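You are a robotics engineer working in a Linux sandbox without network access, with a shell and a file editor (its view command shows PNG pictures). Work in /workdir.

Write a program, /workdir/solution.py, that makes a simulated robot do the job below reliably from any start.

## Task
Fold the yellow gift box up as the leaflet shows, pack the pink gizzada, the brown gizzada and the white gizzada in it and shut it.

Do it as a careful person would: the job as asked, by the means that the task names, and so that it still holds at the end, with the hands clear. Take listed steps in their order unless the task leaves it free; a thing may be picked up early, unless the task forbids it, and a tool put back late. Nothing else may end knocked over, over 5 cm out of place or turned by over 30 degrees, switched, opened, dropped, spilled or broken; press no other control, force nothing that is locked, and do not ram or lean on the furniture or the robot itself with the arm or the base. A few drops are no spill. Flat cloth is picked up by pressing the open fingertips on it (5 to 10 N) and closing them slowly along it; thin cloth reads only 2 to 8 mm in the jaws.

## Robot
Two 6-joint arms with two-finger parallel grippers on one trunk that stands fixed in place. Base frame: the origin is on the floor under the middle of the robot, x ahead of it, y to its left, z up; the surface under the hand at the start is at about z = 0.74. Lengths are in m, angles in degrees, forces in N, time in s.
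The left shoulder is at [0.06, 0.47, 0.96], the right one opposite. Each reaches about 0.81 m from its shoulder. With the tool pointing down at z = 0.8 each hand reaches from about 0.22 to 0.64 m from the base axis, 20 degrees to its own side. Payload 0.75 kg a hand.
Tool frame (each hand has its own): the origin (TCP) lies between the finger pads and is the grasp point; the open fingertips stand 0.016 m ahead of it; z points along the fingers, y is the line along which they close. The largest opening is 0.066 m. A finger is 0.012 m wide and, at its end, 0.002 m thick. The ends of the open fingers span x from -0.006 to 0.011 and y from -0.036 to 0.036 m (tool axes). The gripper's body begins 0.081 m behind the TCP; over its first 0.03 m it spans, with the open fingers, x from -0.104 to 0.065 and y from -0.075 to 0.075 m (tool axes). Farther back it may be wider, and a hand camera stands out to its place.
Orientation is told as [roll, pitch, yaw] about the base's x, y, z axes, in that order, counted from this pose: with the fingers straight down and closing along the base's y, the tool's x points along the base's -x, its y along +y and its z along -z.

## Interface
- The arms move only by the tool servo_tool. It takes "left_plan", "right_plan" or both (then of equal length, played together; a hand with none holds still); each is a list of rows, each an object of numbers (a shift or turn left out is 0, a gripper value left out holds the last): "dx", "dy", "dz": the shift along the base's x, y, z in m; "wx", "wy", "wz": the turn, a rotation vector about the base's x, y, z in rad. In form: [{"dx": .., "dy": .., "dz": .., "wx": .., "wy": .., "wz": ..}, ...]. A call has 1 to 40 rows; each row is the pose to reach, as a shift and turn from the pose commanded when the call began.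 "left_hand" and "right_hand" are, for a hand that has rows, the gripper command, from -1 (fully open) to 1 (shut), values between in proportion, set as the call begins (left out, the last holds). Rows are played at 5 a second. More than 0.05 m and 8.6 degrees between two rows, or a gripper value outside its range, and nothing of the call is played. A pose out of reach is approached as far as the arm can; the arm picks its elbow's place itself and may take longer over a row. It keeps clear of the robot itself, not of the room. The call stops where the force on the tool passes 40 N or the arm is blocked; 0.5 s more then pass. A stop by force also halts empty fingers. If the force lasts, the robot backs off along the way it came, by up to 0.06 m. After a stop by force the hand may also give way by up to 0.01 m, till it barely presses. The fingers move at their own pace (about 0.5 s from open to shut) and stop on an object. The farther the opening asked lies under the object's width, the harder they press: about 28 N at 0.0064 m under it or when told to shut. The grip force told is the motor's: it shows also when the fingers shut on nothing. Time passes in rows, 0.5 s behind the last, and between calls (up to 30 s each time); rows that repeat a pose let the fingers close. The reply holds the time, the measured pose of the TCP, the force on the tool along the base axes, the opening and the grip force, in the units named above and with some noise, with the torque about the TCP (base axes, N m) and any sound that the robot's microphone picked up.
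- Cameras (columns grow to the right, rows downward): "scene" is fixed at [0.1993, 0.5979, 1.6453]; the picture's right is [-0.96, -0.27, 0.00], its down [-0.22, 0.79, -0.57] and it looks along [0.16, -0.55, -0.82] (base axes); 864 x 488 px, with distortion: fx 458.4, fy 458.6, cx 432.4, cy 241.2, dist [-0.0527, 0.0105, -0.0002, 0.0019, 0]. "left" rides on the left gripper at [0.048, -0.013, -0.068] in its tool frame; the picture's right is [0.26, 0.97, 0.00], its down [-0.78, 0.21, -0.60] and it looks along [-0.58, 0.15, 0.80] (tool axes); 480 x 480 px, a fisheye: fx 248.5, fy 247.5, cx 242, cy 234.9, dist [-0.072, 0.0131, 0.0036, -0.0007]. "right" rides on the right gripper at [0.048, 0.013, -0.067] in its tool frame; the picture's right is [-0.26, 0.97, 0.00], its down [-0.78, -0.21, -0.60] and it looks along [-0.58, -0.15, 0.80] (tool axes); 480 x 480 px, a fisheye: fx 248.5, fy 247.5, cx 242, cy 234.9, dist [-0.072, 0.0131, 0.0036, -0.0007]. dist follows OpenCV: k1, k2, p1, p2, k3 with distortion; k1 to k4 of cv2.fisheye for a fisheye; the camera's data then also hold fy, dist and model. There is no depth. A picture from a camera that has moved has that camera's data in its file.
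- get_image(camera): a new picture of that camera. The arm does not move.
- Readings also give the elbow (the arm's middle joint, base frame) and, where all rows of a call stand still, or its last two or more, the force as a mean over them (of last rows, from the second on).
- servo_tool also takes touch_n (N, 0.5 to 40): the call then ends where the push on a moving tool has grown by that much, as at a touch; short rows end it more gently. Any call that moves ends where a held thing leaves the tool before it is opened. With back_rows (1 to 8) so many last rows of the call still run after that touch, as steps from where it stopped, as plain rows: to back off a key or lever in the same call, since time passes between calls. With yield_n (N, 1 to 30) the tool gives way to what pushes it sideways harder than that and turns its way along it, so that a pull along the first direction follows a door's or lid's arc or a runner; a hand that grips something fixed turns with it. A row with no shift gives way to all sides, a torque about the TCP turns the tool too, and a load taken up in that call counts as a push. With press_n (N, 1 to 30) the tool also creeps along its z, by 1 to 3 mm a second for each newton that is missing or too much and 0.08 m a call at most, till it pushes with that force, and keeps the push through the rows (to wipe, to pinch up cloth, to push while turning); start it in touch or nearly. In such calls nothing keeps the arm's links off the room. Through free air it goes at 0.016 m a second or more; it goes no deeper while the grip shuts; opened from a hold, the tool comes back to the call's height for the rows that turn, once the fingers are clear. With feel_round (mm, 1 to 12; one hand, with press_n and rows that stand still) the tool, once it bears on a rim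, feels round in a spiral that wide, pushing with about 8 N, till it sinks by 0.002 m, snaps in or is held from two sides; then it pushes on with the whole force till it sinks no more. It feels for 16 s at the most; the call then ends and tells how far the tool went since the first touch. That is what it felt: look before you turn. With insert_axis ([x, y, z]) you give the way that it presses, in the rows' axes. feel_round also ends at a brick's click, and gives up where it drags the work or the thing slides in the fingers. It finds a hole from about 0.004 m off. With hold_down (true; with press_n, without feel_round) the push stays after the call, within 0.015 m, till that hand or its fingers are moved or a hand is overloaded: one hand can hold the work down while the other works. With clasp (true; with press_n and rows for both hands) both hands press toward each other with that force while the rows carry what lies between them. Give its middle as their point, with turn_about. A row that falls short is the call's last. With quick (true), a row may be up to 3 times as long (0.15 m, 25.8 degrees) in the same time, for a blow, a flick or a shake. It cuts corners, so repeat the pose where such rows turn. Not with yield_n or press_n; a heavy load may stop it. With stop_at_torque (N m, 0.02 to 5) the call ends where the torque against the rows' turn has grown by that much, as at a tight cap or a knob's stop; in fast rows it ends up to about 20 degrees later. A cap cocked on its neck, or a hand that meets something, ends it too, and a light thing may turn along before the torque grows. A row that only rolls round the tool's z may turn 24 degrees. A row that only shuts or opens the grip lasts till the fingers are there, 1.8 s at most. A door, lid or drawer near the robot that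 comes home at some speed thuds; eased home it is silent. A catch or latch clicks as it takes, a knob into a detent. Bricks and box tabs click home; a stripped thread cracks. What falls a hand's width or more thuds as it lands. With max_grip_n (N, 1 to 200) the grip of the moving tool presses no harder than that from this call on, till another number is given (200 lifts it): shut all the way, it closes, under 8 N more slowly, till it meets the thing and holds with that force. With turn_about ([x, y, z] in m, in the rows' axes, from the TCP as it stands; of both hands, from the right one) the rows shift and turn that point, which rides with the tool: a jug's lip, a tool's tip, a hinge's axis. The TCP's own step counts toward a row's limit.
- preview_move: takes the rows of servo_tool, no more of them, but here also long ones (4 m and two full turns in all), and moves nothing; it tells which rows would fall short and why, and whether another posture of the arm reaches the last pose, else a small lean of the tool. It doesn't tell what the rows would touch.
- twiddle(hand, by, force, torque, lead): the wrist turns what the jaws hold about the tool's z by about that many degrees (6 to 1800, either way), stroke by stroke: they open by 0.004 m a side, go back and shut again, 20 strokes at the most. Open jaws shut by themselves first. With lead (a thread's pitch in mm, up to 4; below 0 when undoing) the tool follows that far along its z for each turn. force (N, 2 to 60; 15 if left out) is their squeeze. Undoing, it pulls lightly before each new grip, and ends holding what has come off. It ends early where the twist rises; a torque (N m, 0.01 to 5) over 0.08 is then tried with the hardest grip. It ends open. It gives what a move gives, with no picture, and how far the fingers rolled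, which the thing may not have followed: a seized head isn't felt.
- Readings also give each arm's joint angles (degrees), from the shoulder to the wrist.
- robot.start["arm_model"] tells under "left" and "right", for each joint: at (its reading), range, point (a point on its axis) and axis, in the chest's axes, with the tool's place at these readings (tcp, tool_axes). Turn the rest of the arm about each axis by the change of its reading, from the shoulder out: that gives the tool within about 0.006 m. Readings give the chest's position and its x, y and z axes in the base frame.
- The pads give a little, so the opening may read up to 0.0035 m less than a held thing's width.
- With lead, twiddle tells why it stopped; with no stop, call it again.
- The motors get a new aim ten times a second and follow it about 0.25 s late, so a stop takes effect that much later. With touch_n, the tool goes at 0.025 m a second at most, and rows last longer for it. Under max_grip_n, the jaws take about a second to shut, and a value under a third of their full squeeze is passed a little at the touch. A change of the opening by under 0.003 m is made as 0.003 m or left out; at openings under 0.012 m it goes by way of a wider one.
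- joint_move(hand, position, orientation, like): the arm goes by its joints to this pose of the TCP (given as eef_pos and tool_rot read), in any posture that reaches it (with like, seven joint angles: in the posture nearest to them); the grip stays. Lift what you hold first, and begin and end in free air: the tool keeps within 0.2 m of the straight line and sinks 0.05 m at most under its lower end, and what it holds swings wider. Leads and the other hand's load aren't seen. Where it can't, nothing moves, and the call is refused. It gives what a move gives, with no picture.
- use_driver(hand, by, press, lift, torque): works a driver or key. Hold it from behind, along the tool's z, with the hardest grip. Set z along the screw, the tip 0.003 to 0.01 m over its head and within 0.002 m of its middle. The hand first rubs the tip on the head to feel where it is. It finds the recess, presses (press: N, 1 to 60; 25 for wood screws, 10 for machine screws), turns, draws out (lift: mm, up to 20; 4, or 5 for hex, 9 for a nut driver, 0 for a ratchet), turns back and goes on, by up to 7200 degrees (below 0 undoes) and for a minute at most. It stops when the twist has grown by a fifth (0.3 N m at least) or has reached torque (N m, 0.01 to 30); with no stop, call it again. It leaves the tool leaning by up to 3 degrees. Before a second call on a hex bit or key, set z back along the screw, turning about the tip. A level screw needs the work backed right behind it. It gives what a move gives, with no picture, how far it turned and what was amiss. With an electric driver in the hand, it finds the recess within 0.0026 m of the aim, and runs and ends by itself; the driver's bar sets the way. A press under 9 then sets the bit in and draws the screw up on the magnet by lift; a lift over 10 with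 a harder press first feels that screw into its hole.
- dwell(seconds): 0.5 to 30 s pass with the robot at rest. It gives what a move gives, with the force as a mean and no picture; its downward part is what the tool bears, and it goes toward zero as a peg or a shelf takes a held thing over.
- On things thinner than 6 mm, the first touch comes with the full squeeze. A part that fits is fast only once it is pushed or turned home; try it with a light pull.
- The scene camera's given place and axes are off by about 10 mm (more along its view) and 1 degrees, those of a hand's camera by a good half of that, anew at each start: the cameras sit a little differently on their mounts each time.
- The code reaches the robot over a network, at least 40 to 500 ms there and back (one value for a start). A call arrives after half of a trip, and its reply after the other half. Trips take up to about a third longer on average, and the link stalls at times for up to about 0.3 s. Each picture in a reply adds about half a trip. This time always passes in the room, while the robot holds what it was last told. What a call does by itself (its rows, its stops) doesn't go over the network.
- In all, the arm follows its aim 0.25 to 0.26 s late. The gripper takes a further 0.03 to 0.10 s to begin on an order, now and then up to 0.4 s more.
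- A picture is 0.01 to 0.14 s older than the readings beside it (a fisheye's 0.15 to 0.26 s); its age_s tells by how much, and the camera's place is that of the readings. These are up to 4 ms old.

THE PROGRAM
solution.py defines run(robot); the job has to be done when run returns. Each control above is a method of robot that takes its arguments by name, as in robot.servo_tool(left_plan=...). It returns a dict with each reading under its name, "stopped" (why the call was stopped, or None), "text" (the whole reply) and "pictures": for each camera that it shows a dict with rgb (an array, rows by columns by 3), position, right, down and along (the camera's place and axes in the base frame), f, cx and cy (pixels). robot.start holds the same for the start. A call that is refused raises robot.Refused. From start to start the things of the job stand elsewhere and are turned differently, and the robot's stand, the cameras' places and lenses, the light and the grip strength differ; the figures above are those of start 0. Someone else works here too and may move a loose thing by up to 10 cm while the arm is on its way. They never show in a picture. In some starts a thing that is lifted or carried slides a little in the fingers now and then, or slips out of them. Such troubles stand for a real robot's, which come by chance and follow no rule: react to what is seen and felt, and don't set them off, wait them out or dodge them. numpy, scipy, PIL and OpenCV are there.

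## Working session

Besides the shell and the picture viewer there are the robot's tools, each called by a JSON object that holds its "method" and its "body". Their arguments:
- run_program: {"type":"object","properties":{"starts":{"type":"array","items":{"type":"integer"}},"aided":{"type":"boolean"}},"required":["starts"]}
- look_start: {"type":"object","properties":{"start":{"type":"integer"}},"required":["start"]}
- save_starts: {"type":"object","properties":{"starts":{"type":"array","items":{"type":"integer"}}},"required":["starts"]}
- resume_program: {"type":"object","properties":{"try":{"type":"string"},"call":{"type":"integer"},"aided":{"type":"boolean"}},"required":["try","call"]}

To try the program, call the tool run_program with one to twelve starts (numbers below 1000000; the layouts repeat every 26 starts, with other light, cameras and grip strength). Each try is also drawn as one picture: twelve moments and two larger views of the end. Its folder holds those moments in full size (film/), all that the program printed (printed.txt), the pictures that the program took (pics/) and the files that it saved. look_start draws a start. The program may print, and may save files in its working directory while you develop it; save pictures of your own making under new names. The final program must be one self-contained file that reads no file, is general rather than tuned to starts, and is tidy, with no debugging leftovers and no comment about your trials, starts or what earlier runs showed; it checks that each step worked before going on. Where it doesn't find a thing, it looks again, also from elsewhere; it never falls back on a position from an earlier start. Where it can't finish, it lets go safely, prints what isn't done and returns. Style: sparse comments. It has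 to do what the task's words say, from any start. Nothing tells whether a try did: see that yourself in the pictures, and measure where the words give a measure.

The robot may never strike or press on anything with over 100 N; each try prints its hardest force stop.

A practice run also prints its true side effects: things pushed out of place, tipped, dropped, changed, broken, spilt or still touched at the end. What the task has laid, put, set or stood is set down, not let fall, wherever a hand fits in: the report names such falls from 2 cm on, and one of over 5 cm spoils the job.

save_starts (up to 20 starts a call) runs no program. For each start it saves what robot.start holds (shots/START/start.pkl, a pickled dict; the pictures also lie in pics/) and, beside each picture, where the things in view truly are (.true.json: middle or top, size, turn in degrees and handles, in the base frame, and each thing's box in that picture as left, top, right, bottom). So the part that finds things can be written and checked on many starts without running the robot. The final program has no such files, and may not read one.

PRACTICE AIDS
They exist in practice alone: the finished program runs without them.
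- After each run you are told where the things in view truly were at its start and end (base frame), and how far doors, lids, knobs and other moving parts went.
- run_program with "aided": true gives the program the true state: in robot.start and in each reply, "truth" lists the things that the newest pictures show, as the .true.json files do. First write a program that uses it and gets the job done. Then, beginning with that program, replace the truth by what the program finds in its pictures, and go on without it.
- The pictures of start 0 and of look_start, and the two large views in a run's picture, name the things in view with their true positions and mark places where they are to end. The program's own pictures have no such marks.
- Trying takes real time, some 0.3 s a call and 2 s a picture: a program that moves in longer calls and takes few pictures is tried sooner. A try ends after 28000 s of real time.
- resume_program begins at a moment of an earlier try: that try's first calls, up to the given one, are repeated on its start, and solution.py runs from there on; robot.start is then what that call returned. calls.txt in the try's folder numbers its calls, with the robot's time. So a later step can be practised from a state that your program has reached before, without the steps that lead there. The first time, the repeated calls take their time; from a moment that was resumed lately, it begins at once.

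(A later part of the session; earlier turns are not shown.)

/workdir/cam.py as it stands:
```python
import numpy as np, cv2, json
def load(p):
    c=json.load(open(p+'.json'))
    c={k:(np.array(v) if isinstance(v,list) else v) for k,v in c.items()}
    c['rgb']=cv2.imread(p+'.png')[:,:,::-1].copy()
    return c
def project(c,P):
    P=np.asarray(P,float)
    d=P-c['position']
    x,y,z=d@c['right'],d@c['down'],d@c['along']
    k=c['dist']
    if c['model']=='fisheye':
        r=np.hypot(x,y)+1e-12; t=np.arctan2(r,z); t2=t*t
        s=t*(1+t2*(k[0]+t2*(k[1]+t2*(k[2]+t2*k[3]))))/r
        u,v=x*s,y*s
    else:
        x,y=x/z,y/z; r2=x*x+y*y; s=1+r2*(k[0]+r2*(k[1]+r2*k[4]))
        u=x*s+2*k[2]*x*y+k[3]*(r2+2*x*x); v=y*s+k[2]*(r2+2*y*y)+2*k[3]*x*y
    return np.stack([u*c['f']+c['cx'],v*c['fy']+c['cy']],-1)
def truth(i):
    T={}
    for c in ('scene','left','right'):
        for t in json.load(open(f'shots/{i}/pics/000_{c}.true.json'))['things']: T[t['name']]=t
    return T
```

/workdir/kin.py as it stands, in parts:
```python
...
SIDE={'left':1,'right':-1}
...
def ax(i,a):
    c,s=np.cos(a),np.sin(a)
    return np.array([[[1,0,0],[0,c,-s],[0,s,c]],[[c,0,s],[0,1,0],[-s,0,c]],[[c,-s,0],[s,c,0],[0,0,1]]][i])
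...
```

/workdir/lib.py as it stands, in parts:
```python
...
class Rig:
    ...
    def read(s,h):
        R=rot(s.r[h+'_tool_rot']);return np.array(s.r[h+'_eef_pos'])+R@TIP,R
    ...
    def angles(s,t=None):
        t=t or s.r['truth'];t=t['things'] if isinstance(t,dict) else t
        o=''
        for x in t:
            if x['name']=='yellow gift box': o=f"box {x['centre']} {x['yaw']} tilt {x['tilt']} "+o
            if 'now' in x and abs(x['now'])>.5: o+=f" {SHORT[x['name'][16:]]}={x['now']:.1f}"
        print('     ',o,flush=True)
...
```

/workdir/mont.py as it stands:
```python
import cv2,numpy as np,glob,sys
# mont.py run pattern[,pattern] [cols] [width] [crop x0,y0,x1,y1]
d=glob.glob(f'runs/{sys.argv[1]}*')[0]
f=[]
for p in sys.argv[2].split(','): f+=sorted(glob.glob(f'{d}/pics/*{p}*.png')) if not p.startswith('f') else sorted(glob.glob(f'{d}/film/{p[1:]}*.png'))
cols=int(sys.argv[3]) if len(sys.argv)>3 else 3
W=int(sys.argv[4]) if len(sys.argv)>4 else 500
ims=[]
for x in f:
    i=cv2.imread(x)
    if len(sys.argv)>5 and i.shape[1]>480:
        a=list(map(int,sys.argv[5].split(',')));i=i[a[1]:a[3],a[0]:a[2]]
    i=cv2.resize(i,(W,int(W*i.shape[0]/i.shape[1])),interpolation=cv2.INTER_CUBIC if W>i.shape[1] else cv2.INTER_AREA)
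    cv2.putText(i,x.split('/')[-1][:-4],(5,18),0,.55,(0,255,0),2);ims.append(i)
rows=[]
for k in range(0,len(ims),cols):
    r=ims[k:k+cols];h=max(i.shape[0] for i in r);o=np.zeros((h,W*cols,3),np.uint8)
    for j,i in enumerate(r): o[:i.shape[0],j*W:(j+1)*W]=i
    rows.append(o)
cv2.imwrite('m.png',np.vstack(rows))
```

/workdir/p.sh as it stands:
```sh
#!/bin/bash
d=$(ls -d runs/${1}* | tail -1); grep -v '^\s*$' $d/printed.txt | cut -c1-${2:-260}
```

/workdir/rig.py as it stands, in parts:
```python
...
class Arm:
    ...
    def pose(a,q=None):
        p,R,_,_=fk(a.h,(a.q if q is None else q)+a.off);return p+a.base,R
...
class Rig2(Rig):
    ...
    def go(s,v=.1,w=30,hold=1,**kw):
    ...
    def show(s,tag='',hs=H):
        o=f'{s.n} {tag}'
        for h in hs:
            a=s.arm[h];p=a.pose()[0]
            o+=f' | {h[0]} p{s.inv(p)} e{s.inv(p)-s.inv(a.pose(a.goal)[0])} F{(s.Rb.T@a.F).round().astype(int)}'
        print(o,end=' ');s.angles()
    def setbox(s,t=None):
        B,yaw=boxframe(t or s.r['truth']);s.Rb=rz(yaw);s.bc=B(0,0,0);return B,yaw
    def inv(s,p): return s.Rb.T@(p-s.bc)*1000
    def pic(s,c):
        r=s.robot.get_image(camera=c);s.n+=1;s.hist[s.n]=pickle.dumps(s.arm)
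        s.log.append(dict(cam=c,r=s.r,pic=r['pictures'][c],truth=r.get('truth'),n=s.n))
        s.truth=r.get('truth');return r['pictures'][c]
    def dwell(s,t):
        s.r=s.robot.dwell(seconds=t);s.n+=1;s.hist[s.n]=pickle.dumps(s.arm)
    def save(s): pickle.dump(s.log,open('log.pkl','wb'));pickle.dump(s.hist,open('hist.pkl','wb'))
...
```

```bash
cd /workdir && ./p.sh 017
```

```text
12 down | r p[ 70.7 -71.1   1.2] e[ 0.7 -0.1  1.4] F[-3  3 20]       box [0.38, -0.034, 0.741] -88.0 tilt 0 
13 grip 0.0547 3.6 [46.  4. -5.] | r p[ 70.7 -70.5   0.8] e[ 0.7 -2.   0.9] F[ 4 -5 19]       box [0.38, -0.034, 0.741] -88.0 tilt 0 
14 0 0.0547 [ 65.   4. -14.] | r p[ 70.7 -70.6   2.1] e[ 0.7 -2.1  0.6] F[ 7 -5 18]       box [0.38, -0.034, 0.741] -88.0 tilt 0  F=3.5
15 -2 0.0547 [69.  2. -6.] | r p[ 70.5 -70.5   3.1] e[ 0.5 -2.1  0.5] F[ 6 -5 16]       box [0.38, -0.034, 0.741] -88.0 tilt 0  F=5.7
16 -4 0.0547 [71.  4. -7.] | r p[ 70.6 -70.5   4.2] e[ 0.6 -2.   0.6] F[ 6 -5 17]       box [0.38, -0.034, 0.741] -88.0 tilt 0  F=7.6
17 -6 0.0414 [31.  7. -3.] | r p[ 71.  -64.5   4.6] e[ 1.   3.8 -0.1] F[ 4 -2 13]       box [0.38, -0.034, 0.741] -88.0 tilt 0 
20 down | r p[ 69.4 -70.7   1.1] e[-0.6  0.3  1.4] F[-1  2 17]       box [0.381, -0.033, 0.741] -87.0 tilt 0 
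21 grip 0.0543 3.6 [55.  2. -6.] | r p[ 69.6 -69.4   0.5] e[-0.4 -0.9  0.6] F[ 4 -4 16]       box [0.381, -0.033, 0.741] -87.0 tilt 0 
22 -8 0.0369 [ 6. -0.  2.] | r p[ 70.2 -62.8   4.8] e[ 0.2  5.4 -0.9] F[-4  4  8]       box [0.381, -0.033, 0.741] -87.0 tilt 0  F=0.6
25 down | r p[ 72.  -71.9   0.9] e[ 2.  -1.   1.1] F[ 2  1 21]       box [0.381, -0.033, 0.741] -87.0 tilt 0  F=0.6
26 grip 0.0547 8.4 [ 53.  16. -18.] | r p[ 72.  -69.9   0.8] e[ 2.  -1.4  0.9] F[ 8 -8 21]       box [0.381, -0.033, 0.741] -87.0 tilt 0  F=0.7
27 -20 0.0353 [25. 65. -2.] | r p[ 72.7 -61.3   8.6] e[ 2.7  5.4 -3.3] F[ 2 -1 10]       box [0.381, -0.033, 0.741] -87.0 tilt 0  F=1.7
```

```bash
cd /workdir && cat > solution.py <<'EOF'
import sys; sys.path.insert(0,'/workdir')
from rig import *
def run(robot):
  g=Rig2(robot,('016_start22',7))
  try: main(robot,g)
  finally: g.save();print('\n'*3+' '*3000)
def ang(g,n): return [t['now'] for t in g.r['truth'] if SHORT.get(t['name'][16:])==n][0]
def main(robot,g):
    L,Rt=g.arm['left'],g.arm['right']
    B,yaw=g.setbox();Rb=g.Rb
    def ori(th,side,k): return Rb@ax(0,np.radians(th))@ax(1,np.radians(side))@rz(90+90*k)@R0
    def f(h,y,z,th,w=66):
        k=-SIDE[h];R=ori(th,k*22,k);return (B(k*75,y,z+2.2)+R[:,1]*k*w/2000,R)
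    both=lambda *a:{h:f(h,*a) for h in H}
    print({h:g.inv(f(h,-38,12,3)[0]) for h in H})
    g.go(**both(-38,14,3),right_hand=-1,left_hand=-1,hold=2);g.show()
    g.go(**both(-38,1.5,3),v=.02)
    for h in H: g.arm[h].push=np.array([0,0,-12.]);g.arm[h].at=np.array([0,SIDE[h]*.025,0])
    g.go(**both(-38,1.5,3),hold=2);g.show('down')
    for h in H: g.arm[h].at=np.array([0,SIDE[h]*.033,0])
    g.go(**both(-38,1.5,3,61),right_hand=1,left_hand=1,max_grip_n=8,hold=8);g.show(f'grip {L.width} {Rt.width}')
    for th in (-8,-14,-20,-26,-32):
        g.go(**both(-38,1.5,th,60),w=25,hold=0);g.show(f'{th} {L.width} {Rt.width}')
        if Rt.width<.05: break
    g.pic('scene')
    for h in H: g.arm[h].push*=0
    g.go(**both(-38,1.5,th,66),right_hand=-1,left_hand=-1,hold=3);g.show()
    g.go(**both(-38,40,3,66));g.show()
    if ang(g,'F')<6: return
    B,yaw=g.setbox();RL=ori(-15,-30,-1);RR=ori(15,30,1)
    def arc(r,a): return (B(10,-51.6-r*np.cos(np.radians(a)),2+r*np.sin(np.radians(a))),RR)
    g.go(left=(B(-60,30,40),RL),right=(B(60,-112,40),RR));g.show()
    g.go(left=(B(0,38,20),RL),right=(B(20,-112,10),RR),left_hand=1,right_hand=1,max_grip_n=200);g.show()
    g.go(left=(B(0,38,4),RL),right=(B(20,-108,5),RR),v=.03);L.push=np.array([0,0,-18.]);g.go(left=(B(0,38,4),RL));g.show()
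    g.pic('scene')
    def arc(r,a): return (B(20,-51.6-r*np.cos(np.radians(a)),2+r*np.sin(np.radians(a))),RR)
    for r,a in ((46,5),(44,15),(42,30),(40,45)):
        g.go(right=arc(r,a),v=.03);g.show(a,['right'])
    for a1 in (70,90,110,130,150):
        g.go(right=[arc(38,a) for a in list(range(45,a1,10))+[a1]],v=.05);g.show(a1,['right'])
        if a1 in(110,150): g.pic('scene')
        g.go(right=[arc(38,a) for a in range(a1,39,-10)]+[arc(45,15)],v=.05);g.angles()
    g.dwell(20);g.angles()
    for k in range(2):
      g.go(right=[arc(38,a) for a in range(30,151,10)],v=.05);g.angles()
      g.dwell(15*k+1);g.angles()
      g.go(right=[arc(38,a) for a in range(150,19,-10)],v=.05);g.angles()
    g.dwell(20);g.angles()
    g.pic('scene')
EOF
```

```text
(no output)
```

{"method": "resume_program", "body": {"try": "runs/016_start22", "call": 7, "aided": true}}

```text
start 22: the program ran to its end; ended at 148 s after 42 calls; force stops 0; side effects: gift box is still touched; picture: runs/018_start22/film.png
truly, at the start (base frame, m): yellow gift box middle [0.337, -0.035, 0.741], turned -88.0 degrees; pink gizzada middle [0.285, 0.345, 0.749], turned -114.0 degrees; yellow gift box inside top [0.341, -0.035, 0.743], turned -88.0 degrees; brown gizzada middle [0.434, 0.212, 0.749], turned -131.0 degrees; white gizzada middle [0.42, -0.29, 0.749], turned 139.0 degrees; yellow gift box right outer wall middle [0.341, -0.167, 0.741], turned to -0.0 degrees (shut 90.0, open 0.0); yellow gift box right front ear middle [0.267, -0.165, 0.741], turned to -0.0 degrees (shut 90.0, open 0.0); yellow gift box right wall top middle [0.342, -0.195, 0.741], turned to 0.0 degrees (shut 90.0, open 0.0); yellow gift box left inner wall middle [0.33, 0.151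, 0.741], turned to 0.0 degrees (shut 90.0, open 0.0); yellow gift box right inner wall middle [0.343, -0.221, 0.741], turned to 0.0 degrees (shut 90.0, open 0.0); yellow gift box left wall top middle [0.331, 0.125, 0.741], turned to 0.0 degrees (shut 90.0, open 0.0); yellow gift box right back ear middle [0.415, -0.159, 0.741], turned to 0.0 degrees (shut 90.0, open 0.0); yellow gift box front wall middle [0.261, -0.038, 0.741], turned to 0.0 degrees (shut 90.0, open 0.0); yellow gift box left back ear middle [0.406, 0.095, 0.741], turned to 0.0 degrees (shut 90.0, open 0.0); yellow gift box left outer wall middle [0.332, 0.098, 0.741], turned to -0.0 degrees (shut 90.0, open 0.0); yellow gift box back wall middle [0.412, -0.032, 0.741], turned to -0.0 degrees (shut 90.0, open 0.0)
truly, at the end (base frame, m): yellow gift box middle [0.389, -0.046, 0.741], turned -87.0 degrees; pink gizzada middle [0.285, 0.345, 0.749], turned -114.0 degrees; yellow gift box inside top [0.393, -0.046, 0.743], turned -87.0 degrees; brown gizzada middle [0.434, 0.212, 0.749], turned -131.0 degrees; white gizzada middle [0.42, -0.29, 0.749], turned 139.0 degrees; yellow gift box front wall middle [0.314, -0.049, 0.747], turned to 14.5 degrees (shut 90.0, open 0.0); yellow gift box back wall middle [0.464, -0.042, 0.742], turned to 0.0 degrees (shut 90.0, open 0.0); yellow gift box left back ear middle [0.457, 0.084, 0.742], turned to 0.0 degrees (shut 90.0, open 0.0); yellow gift box lid middle [0.538, -0.039, 0.742], turned to -0.0 degrees (shut 90.0, open 0.0); yellow gift box left outer wall middle [0.383, 0.087, 0.742], turned to 0.0 degrees (shut 90.0, open 0.0); yellow gift box right front ear middle [0.321, -0.176, 0.747], turned to 0.0 degrees (shut 90.0, open 0.0); yellow gift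 box left front ear middle [0.31, 0.078, 0.747], turned to 0.0 degrees (shut 90.0, open 0.0); yellow gift box left wall top middle [0.382, 0.114, 0.742], turned to -0.0 degrees (shut 90.0, open 0.0); yellow gift box left lid wing middle [0.534, 0.075, 0.742], turned to 0.0 degrees (shut 90.0, open 0.0); yellow gift box right back ear middle [0.469, -0.169, 0.742], turned to 0.0 degrees (shut 90.0, open 0.0); yellow gift box right outer wall middle [0.395, -0.178, 0.742], turned to 0.1 degrees (shut 90.0, open 0.0)
truly, parts that move: yellow gift box right outer wall turns from 90 (shut) to 0 (open) degrees: -0 at the start, -0 to 0.1 on the way, 0.1 at the end; yellow gift box right front ear turns from 90 (shut) to 0 (open) degrees: -0 at the start, -0 to -0 on the way, 0 at the end; yellow gift box right wall top turns from 90 (shut) to 0 (open) degrees: 0 at the start, 0 to 0 on the way, 0 at the end; yellow gift box left inner wall turns from 90 (shut) to 0 (open) degrees: 0 at the start, 0 to 0 on the way, -0 at the end; yellow gift box right inner wall turns from 90 (shut) to 0 (open) degrees: 0 at the start, 0 to 0 on the way, -0 at the end; yellow gift box left wall top turns from 90 (shut) to 0 (open) degrees: 0 at the start, 0 to 0 on the way, -0 at the end; yellow gift box right back ear turns from 90 (shut) to 0 (open) degrees: 0 at the start, 0 to 0 on the way, 0 at the end; yellow gift box front wall turns from 90 (shut) to 0 (open) degrees: 0 at the start, 0 to 34.3 on the way, 14.5 at the end
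```

```bash
cd /workdir && ./p.sh 018
```

```text
{'left': array([-75. , -71. ,  12.5]), 'right': array([ 75. , -71. ,  12.5])}
8  | l p[-74.8 -70.5  13.5] e[ 0.2  0.5 -1. ] F[ 7  4 -5] | r p[ 74.8 -70.6  15.1] e[-0.2  0.3  0.6] F[-7  5 -5]       box [0.38, -0.034, 0.742] -88.0 tilt 0 
10 down | l p[-74.5 -71.5   4.6] e[ 0.5 -0.5  2.6] F[-7 -2 21] | r p[ 77.  -71.6   3.3] e[ 2.  -0.7  1.3] F[ 3 -2 21]       box [0.38, -0.034, 0.741] -88.0 tilt 0 
11 grip 0.0593 0.0589 | l p[-74.7 -72.4   4.2] e[ 0.3 -4.   2.1] F[-9 -6 23] | r p[ 77.  -69.8   3.2] e[ 2.  -1.4  1.1] F[ 6 -6 21]       box [0.378, -0.034, 0.741] -87.0 tilt 0 
12 -8 0.0589 0.0581 | l p[-75.2 -71.3   9.8] e[-0.2 -3.6  1.9] F[-8 -6 21] | r p[ 77.1 -68.8   8.7] e[ 2.1 -1.   0.8] F[ 7 -8 20]       box [0.378, -0.034, 0.741] -87.0 tilt 0  F=13.2
13 -14 0.0581 0.0578 | l p[-75.5 -70.   12.6] e[-0.5 -2.9  1.6] F[-7 -5 20] | r p[ 77.4 -67.5  11.9] e[ 2.4 -0.4  1. ] F[ 7 -6 19]       box [0.378, -0.034, 0.741] -87.0 tilt 0  F=20.5
14 -20 0.0574 0.057 | l p[-75.9 -68.6  15.5] e[-0.9 -2.4  1.6] F[-6 -5 19] | r p[ 77.6 -66.3  14.4] e[ 2.6 -0.1  0.4] F[ 6 -5 17]       box [0.378, -0.034, 0.741] -87.0 tilt 0  F=27.6
15 -26 0.0559 0.0555 | l p[-75.9 -67.2  17.7] e[-0.9 -2.2  0.9] F[-5 -6 17] | r p[ 77.7 -64.7  17.3] e[2.7 0.2 0.4] F[ 6 -5 17]       box [0.378, -0.034, 0.741] -87.0 tilt 0  F=34.3
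16 -32 0.0399 0.0399 | l p[-76.1 -61.6  16.1] e[-1.1  1.8 -3.5] F[ 1 -1 11] | r p[ 78.  -59.5  15.6] e[ 3.   3.9 -4. ] F[ 2 -2 11]       box [0.376, -0.034, 0.741] -88.0 tilt 0  F=14.5
18  | l p[-74.1 -66.   24. ] e[ 0.9 -0.   2.8] F[ 5  6 -2] | r p[ 75.7 -65.1  22.7] e[0.7 0.8 1.5] F[-5  7 -3]       box [0.381, -0.033, 0.741] -87.0 tilt 0  F=14.5
19  | l p[-75.3 -71.1  40.3] e[-0.3 -0.2 -0.1] F[ 6  4 -6] | r p[ 74.9 -70.4  41.4] e[-0.1  0.5  0.9] F[-5  6 -4]       box [0.381, -0.033, 0.742] -87.0 tilt 0  F=14.5
20  | l p[-60.1  31.2  42. ] e[-0.1  1.2  2. ] F[-6 -6  3] | r p[  60.1 -111.9   41.7] e[0.1 0.1 1.7] F[-6  4 -4]       box [0.381, -0.033, 0.742] -87.0 tilt 0  F=14.5
  !! None ["right hand out of reach, approached as far as the arm can: row 2 (row 2: the arm would meet the robot's body; short by 0.013 m and 0.0 degrees)"]
21  | l p[-29.9  32.   30.4] e[0. 0. 0.] F[-9 -7  2] | r p[  49.9 -111.9   33.7] e[0. 0. 0.] F[ 4 -3  5]       box [0.381, -0.033, 0.742] -87.0 tilt 0  F=14.5
  !! None ["right hand out of reach, approached as far as the arm can: row 2 (row 2: the arm would meet the robot's body; short by 0.003 m and 0.0 degrees)"]
23  | l p[-7.2 40.7  5.3] e[-7.2  2.7  1.3] F[-14  -8  23] | r p[  36.1 -107.9   33.8] e[-0.5  0.  -0. ] F[ 4 -3  4]       box [0.388, -0.043, 0.741] -87.0 tilt 0  F=14.5
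25 5 | r p[ 13.1 -94.6  12.8] e[-6.9  2.9  6.8] F[ 5 -2  4]       box [0.388, -0.043, 0.741] -87.0 tilt 0  F=14.5
26 15 | r p[ 11.4 -91.   21.5] e[-8.6  3.1  8.2] F[ 0  1 -4]       box [0.388, -0.043, 0.741] -87.0 tilt 0  F=14.5
27 30 | r p[ 11.9 -85.2  29.8] e[-8.1  2.8  6.8] F[ 0 -1 -3]       box [0.388, -0.043, 0.741] -87.0 tilt 0  F=14.5
28 45 | r p[ 12.3 -77.7  37.4] e[-7.7  2.2  7.1] F[ 0 -1 -5]       box [0.388, -0.043, 0.741] -87.0 tilt 0  F=14.5
29 70 | r p[ 13.9 -61.6  44.3] e[-6.1  3.   6.6] F[ 1 -1 -3]       box [0.388, -0.043, 0.741] -87.0 tilt 0  F=14.5
      box [0.388, -0.044, 0.741] -87.0 tilt 0  F=14.5
31 90 | r p[ 12.4 -49.6  46.7] e[-7.6  2.   6.7] F[ 6 -5  2]       box [0.388, -0.044, 0.741] -87.0 tilt 0  F=14.5
      box [0.388, -0.044, 0.741] -87.0 tilt 0  F=14.5
33 110 | r p[ 12.7 -36.3  44.3] e[-7.3  2.3  6.6] F[ 6 -6  4]       box [0.388, -0.044, 0.741] -87.0 tilt 0  F=14.5
      box [0.388, -0.044, 0.741] -87.0 tilt 0  F=14.5
36 130 | r p[ 12.8 -25.4  38. ] e[-7.2  1.7  6.9] F[ 5 -5  4]       box [0.388, -0.044, 0.741] -87.0 tilt 0  F=14.5
      box [0.388, -0.044, 0.741] -87.0 tilt 0  F=14.5
38 150 | r p[ 12.5 -16.3  28.2] e[-7.5  2.4  7.2] F[ 5 -5  5]       box [0.388, -0.044, 0.741] -87.0 tilt 0  F=14.5
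      box [0.388, -0.044, 0.741] -87.0 tilt 0  F=14.5
      box [0.389, -0.045, 0.741] -87.0 tilt 0  F=14.5
      box [0.389, -0.045, 0.741] -87.0 tilt 0  F=14.5
      box [0.389, -0.045, 0.741] -87.0 tilt 0  F=14.5
      box [0.389, -0.045, 0.741] -87.0 tilt 0  F=14.5
      box [0.389, -0.045, 0.741] -87.0 tilt 0  F=14.5
      box [0.389, -0.045, 0.741] -87.0 tilt 0  F=14.5
      box [0.389, -0.045, 0.741] -87.0 tilt 0  F=14.5
      box [0.389, -0.046, 0.741] -87.0 tilt 0  F=14.5
```

```bash
cd /workdir && sed -n '6,22p' runs/018_start22/calls.txt | tr '\n' ';' && python3 - <<'EOF'
s=open('solution.py').read()
s=s.replace("('016_start22',7)","('018_start22',19)")
a=s.index("    print({h:g.inv");
s=s[:a]+"""    RL=ori(-15,-30,-1);RR=ori(3,25,1)
    def arc(r,a,w=66): return (B(20,-51.6-r*np.cos(np.radians(a)),2+r*np.sin(np.radians(a)))-RR[:,1]*w/2000,RR)
    g.go(left=(B(-60,30,40),RL),right=(B(20,-72,40),RR));g.show()
    g.go(left=(B(0,38,20),RL),right=arc(53,3),left_hand=1,max_grip_n=200);g.show()
    g.go(left=(B(0,38,4),RL),v=.03);L.push=np.array([0,0,-18.]);g.go(left=(B(0,38,4),RL));g.show()
    g.pic('scene');Rt.push=Rb@[0,8,0]
    for r,a in ((46,3),(45,15),(43,30),(41,45)):
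        g.go(right=arc(r,a),v=.03);g.show(a,['right'])
    Rt.push*=0
    for a1 in (70,90,110,130,150):
        g.go(right=[arc(38,a) for a in list(range(45,a1,10))+[a1]],v=.05);g.show(a1,['right'])
        if a1 in(110,150): g.pic('scene')
        g.go(right=[arc(38,a) for a in range(a1,39,-10)]+[arc(45,15)],v=.05);g.angles()
    g.dwell(20);g.angles()
    for k in range(2):
      g.go(right=[arc(38,a) for a in range(30,151,10)],v=.05);g.angles()
      g.dwell(15*k+1);g.angles()
      g.go(right=[arc(38,a) for a in range(150,19,-10)],v=.05);g.angles()
    g.dwell(20);g.angles()
    g.pic('scene')
"""
open('solution.py','w').write(s)
EOF
```

```text
6 11.3 s servo_tool;7 15.3 s servo_tool;8 19.4 s servo_tool;9 21.0 s servo_tool;10 22.2 s servo_tool;11 24.6 s servo_tool;12 25.9 s servo_tool;13 27.4 s servo_tool;14 28.4 s servo_tool;15 29.9 s servo_tool;16 31.7 s servo_tool;17 31.8 s get_image;18 33.3 s servo_tool;19 35.3 s servo_tool;20 37.3 s servo_tool;21 38.3 s servo_tool;22 39.3 s servo_tool;
```

{"method": "resume_program", "body": {"try": "runs/018_start22", "call": 19, "aided": true}}

```text
start 22: the program ran to its end; ended at 148 s after 30 calls; force stops 0; side effects: gift box is still touched; picture: runs/019_start22/film.png
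truly, at the start (base frame, m): yellow gift box middle [0.337, -0.035, 0.741], turned -88.0 degrees; pink gizzada middle [0.285, 0.345, 0.749], turned -114.0 degrees; yellow gift box inside top [0.341, -0.035, 0.743], turned -88.0 degrees; brown gizzada middle [0.434, 0.212, 0.749], turned -131.0 degrees; white gizzada middle [0.42, -0.29, 0.749], turned 139.0 degrees; yellow gift box right outer wall middle [0.341, -0.167, 0.741], turned to -0.0 degrees (shut 90.0, open 0.0); yellow gift box right front ear middle [0.267, -0.165, 0.741], turned to -0.0 degrees (shut 90.0, open 0.0); yellow gift box right wall top middle [0.342, -0.195, 0.741], turned to 0.0 degrees (shut 90.0, open 0.0); yellow gift box left inner wall middle [0.33, 0.151, 0.741], turned to 0.0 degrees (shut 90.0, open 0.0); yellow gift box right inner wall middle [0.343, -0.221, 0.741], turned to 0.0 degrees (shut 90.0, open 0.0); yellow gift box left wall top middle [0.331, 0.125, 0.741], turned to 0.0 degrees (shut 90.0, open 0.0); yellow gift box right back ear middle [0.415, -0.159, 0.741], turned to 0.0 degrees (shut 90.0, open 0.0); yellow gift box front wall middle [0.261, -0.038, 0.741], turned to 0.0 degrees (shut 90.0, open 0.0); yellow gift box left back ear middle [0.406, 0.095, 0.741], turned to 0.0 degrees (shut 90.0, open 0.0); yellow gift box left outer wall middle [0.332, 0.098, 0.741], turned to -0.0 degrees (shut 90.0, open 0.0); yellow gift box back wall middle [0.412, -0.032, 0.741], turned to -0.0 degrees (shut 90.0, open 0.0)
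truly, at the end (base frame, m): yellow gift box middle [0.386, -0.031, 0.741], turned -87.0 degrees; pink gizzada middle [0.285, 0.345, 0.749], turned -114.0 degrees; yellow gift box inside top [0.39, -0.03, 0.743], turned -87.0 degrees; brown gizzada middle [0.434, 0.212, 0.749], turned -131.0 degrees; white gizzada middle [0.42, -0.29, 0.749], turned 139.0 degrees; yellow gift box front wall middle [0.332, -0.033, 0.765], turned to 83.8 degrees (shut 90.0, open 0.0); yellow gift box back wall middle [0.462, -0.027, 0.742], turned to 0.0 degrees (shut 90.0, open 0.0); yellow gift box right front ear middle [0.338, -0.16, 0.764], turned to -0.6 degrees (shut 90.0, open 0.0); yellow gift box lid middle [0.536, -0.024, 0.742], turned to -0.0 degrees (shut 90.0, open 0.0); yellow gift box right outer wall middle [0.392, -0.163, 0.742], turned to 0.1 degrees (shut 90.0, open 0.0); yellow gift box left back ear middle [0.455, 0.1, 0.742], turned to 0.1 degrees (shut 90.0, open 0.0); yellow gift box left outer wall middle [0.381, 0.102, 0.742], turned to 0.0 degrees (shut 90.0, open 0.0); yellow gift box right back ear middle [0.466, -0.154, 0.742], turned to 0.1 degrees (shut 90.0, open 0.0); yellow gift box right wall top middle [0.393, -0.19, 0.742], turned to -0.0 degrees (shut 90.0, open 0.0); yellow gift box left lid wing middle [0.532, 0.09, 0.742], turned to 0.0 degrees (shut 90.0, open 0.0); yellow gift box left front ear middle [0.327, 0.094, 0.764], turned to -0.6 degrees (shut 90.0, open 0.0)
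truly, parts that move: yellow gift box right outer wall turns from 90 (shut) to 0 (open) degrees: -0 at the start, -0 to 0.2 on the way, 0.1 at the end; yellow gift box right front ear turns from 90 (shut) to 0 (open) degrees: -0 at the start, -12.7 to -0 on the way, -0.6 at the end; yellow gift box right wall top turns from 90 (shut) to 0 (open) degrees: 0 at the start, 0 to 0 on the way, -0 at the end; yellow gift box left inner wall turns from 90 (shut) to 0 (open) degrees: 0 at the start, 0 to 0 on the way, -0 at the end; yellow gift box right inner wall turns from 90 (shut) to 0 (open) degrees: 0 at the start, 0 to 0 on the way, -0 at the end; yellow gift box left wall top turns from 90 (shut) to 0 (open) degrees: 0 at the start, 0 to 0 on the way, 0 at the end; yellow gift box right back ear turns from 90 (shut) to 0 (open) degrees: 0 at the start, 0 to 0.1 on the way, 0.1 at the end; yellow gift box front wall turns from 90 (shut) to 0 (open) degrees: 0 at the start, 0 to 140.6 on the way, 83.8 at the end
```

```bash
cd /workdir && ./p.sh 019
```

```text
20  | l p[-60.8  32.1  41.6] e[-0.8  2.1  1.6] F[-7 -6  3] | r p[ 19.9 -73.3  40.9] e[-0.1 -1.3  0.9] F[ 7 -5  2]       box [0.381, -0.033, 0.742] -87.0 tilt 0  F=14.5
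21  | l p[-1.  39.2 20.1] e[-1.   1.2  0.1] F[-10  -8   3] | r p[ 19.7 -70.6   9. ] e[-0.3  1.   2.5] F[ 4 -3  4]       box [0.381, -0.033, 0.742] -87.0 tilt 0  F=14.5
23  | l p[ 1.4 40.1  5. ] e[1.4 2.1 1. ] F[ 7  8 22] | r p[ 19.4 -70.5   9. ] e[-0.6  1.1  2.5] F[ 4 -3  4]       box [0.381, -0.033, 0.741] -87.0 tilt 0  F=14.5
25 3 | r p[ 19.9 -63.6   8.1] e[-0.1  1.   2. ] F[  9 -16   6]       box [0.382, -0.033, 0.741] -87.0 tilt 0  F=12.7
26 15 | r p[ 19.9 -61.7  15.1] e[-0.1  0.4 -0.3] F[  2 -10  -5]       box [0.382, -0.033, 0.741] -87.0 tilt 0  F=21.8
27 30 | r p[ 19.9 -56.6  25.1] e[-0.1 -0.7 -0.2] F[  3 -11  -6]       box [0.382, -0.033, 0.742] -87.0 tilt 0  F=35.3
28 45 | r p[ 19.6 -51.   31.9] e[-0.4 -3.4 -0.9] F[  5 -13  -4]       box [0.382, -0.033, 0.741] -87.0 tilt 0  F=45.8
29 70 | r p[ 19. -51.  33.] e[ -1.  -19.3  -6.4] F[ 10 -15   1]       box [0.382, -0.033, 0.742] -87.0 tilt 1  B=1.1 F=44.9
      box [0.382, -0.033, 0.741] -87.0 tilt 0  F=21.6
31 90 | r p[ 14.5 -42.7  36.5] e[ -5.5 -24.1  -5.2] F[ 13 -18   6]       box [0.386, -0.031, 0.741] -87.0 tilt 0  F=52.3
      box [0.386, -0.031, 0.741] -87.0 tilt 0  F=24.9
33 110 | r p[ 10.4 -20.8  39.2] e[ -9.6 -15.2  -0.3] F[  6 -12   5]       box [0.386, -0.031, 0.741] -88.0 tilt 0  F=81.1
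      box [0.386, -0.031, 0.741] -87.0 tilt 0  F=40.4
36 130 | r p[ 12.  -10.4  33.9] e[ -8.  -16.2   1. ] F[  9 -14   7]       box [0.386, -0.031, 0.741] -87.0 tilt 0  F=96.7
      box [0.386, -0.031, 0.741] -87.0 tilt 0  F=47.9
38 150 | r p[13.7  6.1 27.6] e[-6.3 -8.1  4.9] F[  6 -10   8]       box [0.386, -0.031, 0.741] -87.0 tilt 0  F=130.8
      box [0.386, -0.031, 0.741] -87.0 tilt 0  F=67.4
      box [0.386, -0.031, 0.741] -87.0 tilt 0  F=67.4
      box [0.386, -0.031, 0.741] -87.0 tilt 0  F=135.7 rfe=-2.0 lfe=-2.0
      box [0.386, -0.031, 0.741] -87.0 tilt 0  F=136.4 rfe=-3.9 lfe=-3.9
      box [0.386, -0.031, 0.741] -87.0 tilt 0  F=76.3 rfe=-1.0 lfe=-1.0
      box [0.386, -0.031, 0.741] -87.0 tilt 0  F=138.1 rfe=-5.9 lfe=-5.9
      box [0.386, -0.031, 0.741] -87.0 tilt 0  F=140.6 rfe=-12.7 lfe=-12.7
      box [0.386, -0.031, 0.741] -87.0 tilt 0  F=83.8 rfe=-0.6 lfe=-0.6
      box [0.386, -0.031, 0.741] -87.0 tilt 0  F=83.8 rfe=-0.6 lfe=-0.6
```

```bash
cd /workdir && sed -n '18,36p' runs/019_start22/calls.txt | tr '\n' ';' && python3 - <<'EOF'
s=open('solution.py').read()
s=s.replace("('018_start22',19)","('019_start22',32)")
a=s.index("    g.go(left=(B(-60,30,40),RL)");
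s=s[:a]+"""    def cyc(a1,t):
        g.go(right=[arc(40,a) for a in (50,70,90,110,a1)],v=.08,hold=0);x=ang(g,'F')
        if t: g.dwell(t)
        y=ang(g,'F');e=g.inv(Rt.pose()[0])-g.inv(Rt.pose(Rt.goal)[0])
        g.go(right=[arc(40,a) for a in (110,90,70,45)],v=.08,hold=0);print(g.n,a1,t,x,y,e,'->',ang(g,'F'),round(ang(g,'F')/y,3))
    for t in (0,0,0,0,5,0,20,0,30,0): cyc(130,t)
    g.dwell(30);print(ang(g,'F'))
"""
open('solution.py','w').write(s)
EOF
```

```text
18 33.3 s servo_tool;19 35.3 s servo_tool;20 37.3 s servo_tool;21 38.9 s servo_tool;22 40.3 s servo_tool;23 41.3 s servo_tool;24 41.4 s get_image;25 42.7 s servo_tool;26 43.9 s servo_tool;27 45.1 s servo_tool;28 46.3 s servo_tool;29 47.9 s servo_tool;30 49.9 s servo_tool;31 52.3 s servo_tool;32 54.7 s servo_tool;33 57.5 s servo_tool;34 57.6 s get_image;35 60.5 s servo_tool;36 63.7 s servo_tool;
```

{"method": "resume_program", "body": {"try": "runs/019_start22", "call": 32, "aided": true}}

```text
start 22: the program ran to its end; ended at 175 s after 24 calls; force stops 0; side effects: gift box is still touched; picture: runs/020_start22/film.png
truly, at the start (base frame, m): yellow gift box middle [0.337, -0.035, 0.741], turned -88.0 degrees; pink gizzada middle [0.285, 0.345, 0.749], turned -114.0 degrees; yellow gift box inside top [0.341, -0.035, 0.743], turned -88.0 degrees; brown gizzada middle [0.434, 0.212, 0.749], turned -131.0 degrees; white gizzada middle [0.42, -0.29, 0.749], turned 139.0 degrees; yellow gift box right outer wall middle [0.341, -0.167, 0.741], turned to -0.0 degrees (shut 90.0, open 0.0); yellow gift box right front ear middle [0.267, -0.165, 0.741], turned to -0.0 degrees (shut 90.0, open 0.0); yellow gift box right wall top middle [0.342, -0.195, 0.741], turned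 to 0.0 degrees (shut 90.0, open 0.0); yellow gift box left inner wall middle [0.33, 0.151, 0.741], turned to 0.0 degrees (shut 90.0, open 0.0); yellow gift box right inner wall middle [0.343, -0.221, 0.741], turned to 0.0 degrees (shut 90.0, open 0.0); yellow gift box left wall top middle [0.331, 0.125, 0.741], turned to 0.0 degrees (shut 90.0, open 0.0); yellow gift box right back ear middle [0.415, -0.159, 0.741], turned to 0.0 degrees (shut 90.0, open 0.0); yellow gift box front wall middle [0.261, -0.038, 0.741], turned to 0.0 degrees (shut 90.0, open 0.0); yellow gift box left back ear middle [0.406, 0.095, 0.741], turned to 0.0 degrees (shut 90.0, open 0.0); yellow gift box left outer wall middle [0.332, 0.098, 0.741], turned to -0.0 degrees (shut 90.0, open 0.0); yellow gift box back wall middle [0.412, -0.032, 0.741], turned to -0.0 degrees (shut 90.0, open 0.0)
truly, at the end (base frame, m): yellow gift box middle [0.388, -0.03, 0.741], turned -88.0 degrees; pink gizzada middle [0.285, 0.345, 0.749], turned -114.0 degrees; yellow gift box inside top [0.392, -0.029, 0.743], turned -88.0 degrees; brown gizzada middle [0.434, 0.212, 0.749], turned -131.0 degrees; white gizzada middle [0.42, -0.29, 0.749], turned 139.0 degrees; yellow gift box back wall middle [0.463, -0.027, 0.742], turned to 0.0 degrees (shut 90.0, open 0.0); yellow gift box front wall middle [0.33, -0.032, 0.764], turned to 73.4 degrees (shut 90.0, open 0.0); yellow gift box right front ear middle [0.335, -0.159, 0.763], turned to 0.0 degrees (shut 90.0, open 0.0); yellow gift box lid middle [0.537, -0.024, 0.742], turned to -0.0 degrees (shut 90.0, open 0.0); yellow gift box left back ear middle [0.457, 0.1, 0.742], turned to 0.1 degrees (shut 90.0, open 0.0); yellow gift box right outer wall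 middle [0.393, -0.162, 0.742], turned to 0.2 degrees (shut 90.0, open 0.0); yellow gift box left outer wall middle [0.383, 0.103, 0.742], turned to 0.1 degrees (shut 90.0, open 0.0); yellow gift box right back ear middle [0.467, -0.154, 0.742], turned to 0.1 degrees (shut 90.0, open 0.0); yellow gift box right wall top middle [0.394, -0.189, 0.742], turned to 0.0 degrees (shut 90.0, open 0.0); yellow gift box left lid wing middle [0.534, 0.09, 0.742], turned to 0.0 degrees (shut 90.0, open 0.0); yellow gift box left front ear middle [0.325, 0.095, 0.763], turned to 0.0 degrees (shut 90.0, open 0.0)
truly, parts that move: yellow gift box right outer wall turns from 90 (shut) to 0 (open) degrees: -0 at the start, -0 to 0.2 on the way, 0.2 at the end; yellow gift box right front ear turns from 90 (shut) to 0 (open) degrees: -0 at the start, -0 to -0 on the way, 0 at the end; yellow gift box right wall top turns from 90 (shut) to 0 (open) degrees: 0 at the start, 0 to 0 on the way, 0 at the end; yellow gift box left inner wall turns from 90 (shut) to 0 (open) degrees: 0 at the start, 0 to 0 on the way, -0 at the end; yellow gift box right inner wall turns from 90 (shut) to 0 (open) degrees: 0 at the start, 0 to 0 on the way, -0 at the end; yellow gift box left wall top turns from 90 (shut) to 0 (open) degrees: 0 at the start, 0 to 0 on the way, -0 at the end; yellow gift box right back ear turns from 90 (shut) to 0 (open) degrees: 0 at the start, 0 to 0.1 on the way, 0.1 at the end; yellow gift box front wall turns from 90 (shut) to 0 (open) degrees: 0 at the start, 0 to 124.1 on the way, 73.4 at the end
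```

```bash
cd /workdir && ./p.sh 020
```

```text
34 130 0 107.5 107.5 [-10.  -14.3   2.6] -> 53.0 0.493
36 130 0 116.7 116.7 [-4.2 -8.8  1.7] -> 57.8 0.495
38 130 0 117.0 117.0 [-4.2 -9.1  0.7] -> 60.1 0.514
40 130 0 118.8 118.8 [-3.  -7.6  1.3] -> 62.3 0.524
43 130 5 117.6 120.8 [-4.4 -8.   2. ] -> 70.1 0.58
45 130 0 119.8 119.8 [-3.5 -6.9  1.5] -> 70.3 0.587
48 130 20 119.7 122.8 [-2.1 -6.5  2.2] -> 72.6 0.591
50 130 0 119.5 119.5 [-3.1 -6.8  2. ] -> 72.6 0.608
53 130 30 120.6 124.1 [-2.4 -5.8  1.9] -> 73.4 0.591
55 130 0 122.0 122.0 [-2.9 -5.2  0.9] -> 73.4 0.602
73.4
```

```bash
cd /workdir && cat > an7.py <<'EOF'
from vis import *
L=pickle.load(open('runs/012_start22/log.pkl','rb'))[0];c=L['pic'];r=L['r']
R=rot(r['right_tool_rot']);tip=np.array(r['right_eef_pos'])+R@TIP
def ray(uv):
    x=(np.array(uv)*480/900-[c['cx'],c['cy']])/[c['f'],c['fy']];d=np.linalg.norm(x);t=d;k=c['dist']
    for _ in range(20): t=d/(1+k[0]*t**2+k[1]*t**4+k[2]*t**6+k[3]*t**8)
    return R.T@(np.sin(t)*(x[0]*c['right']+x[1]*c['down'])/d+np.cos(t)*c['along'])
o=R.T@(c['position']-tip)*1000;print(o)
for dz in (0,):
  for y,pts in ((33,[(662,320),(665,375),(780,370),(898,430),(720,470),(770,600),(808,745),(722,413)]),(-33,[(283,404),(304,445),(285,560),(272,700),(266,850),(200,510),(120,610),(75,705),(258,502)])):
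    print(y,[ (o+ray(p)*(y-o[1])/ray(p)[1])[[0,2]].round(0).tolist() for p in pts])
EOF
python3 an7.py; python3 mont.py 019 'f04,f06,f08,f10' 2 800; ls runs/019_start22/pics | grep png | tr '\n' ' '
```

```text
[ 45.2  11.8 -82.2]
33 [[19.0, -29.0], [11.0, -29.0], [27.0, -56.0], [31.0, -70.0], [9.0, -48.0], [6.0, -64.0], [3.0, -80.0], [16.0, -47.0]]
-33 [[10.0, -8.0], [-1.0, -8.0], [-7.0, -34.0], [-12.0, -60.0], [-17.0, -86.0], [15.0, -43.0], [19.0, -64.0], [20.0, -77.0], [5.0, -31.0]]
034_scene.png 046_scene.png 053_scene.png 068_scene.png 
```

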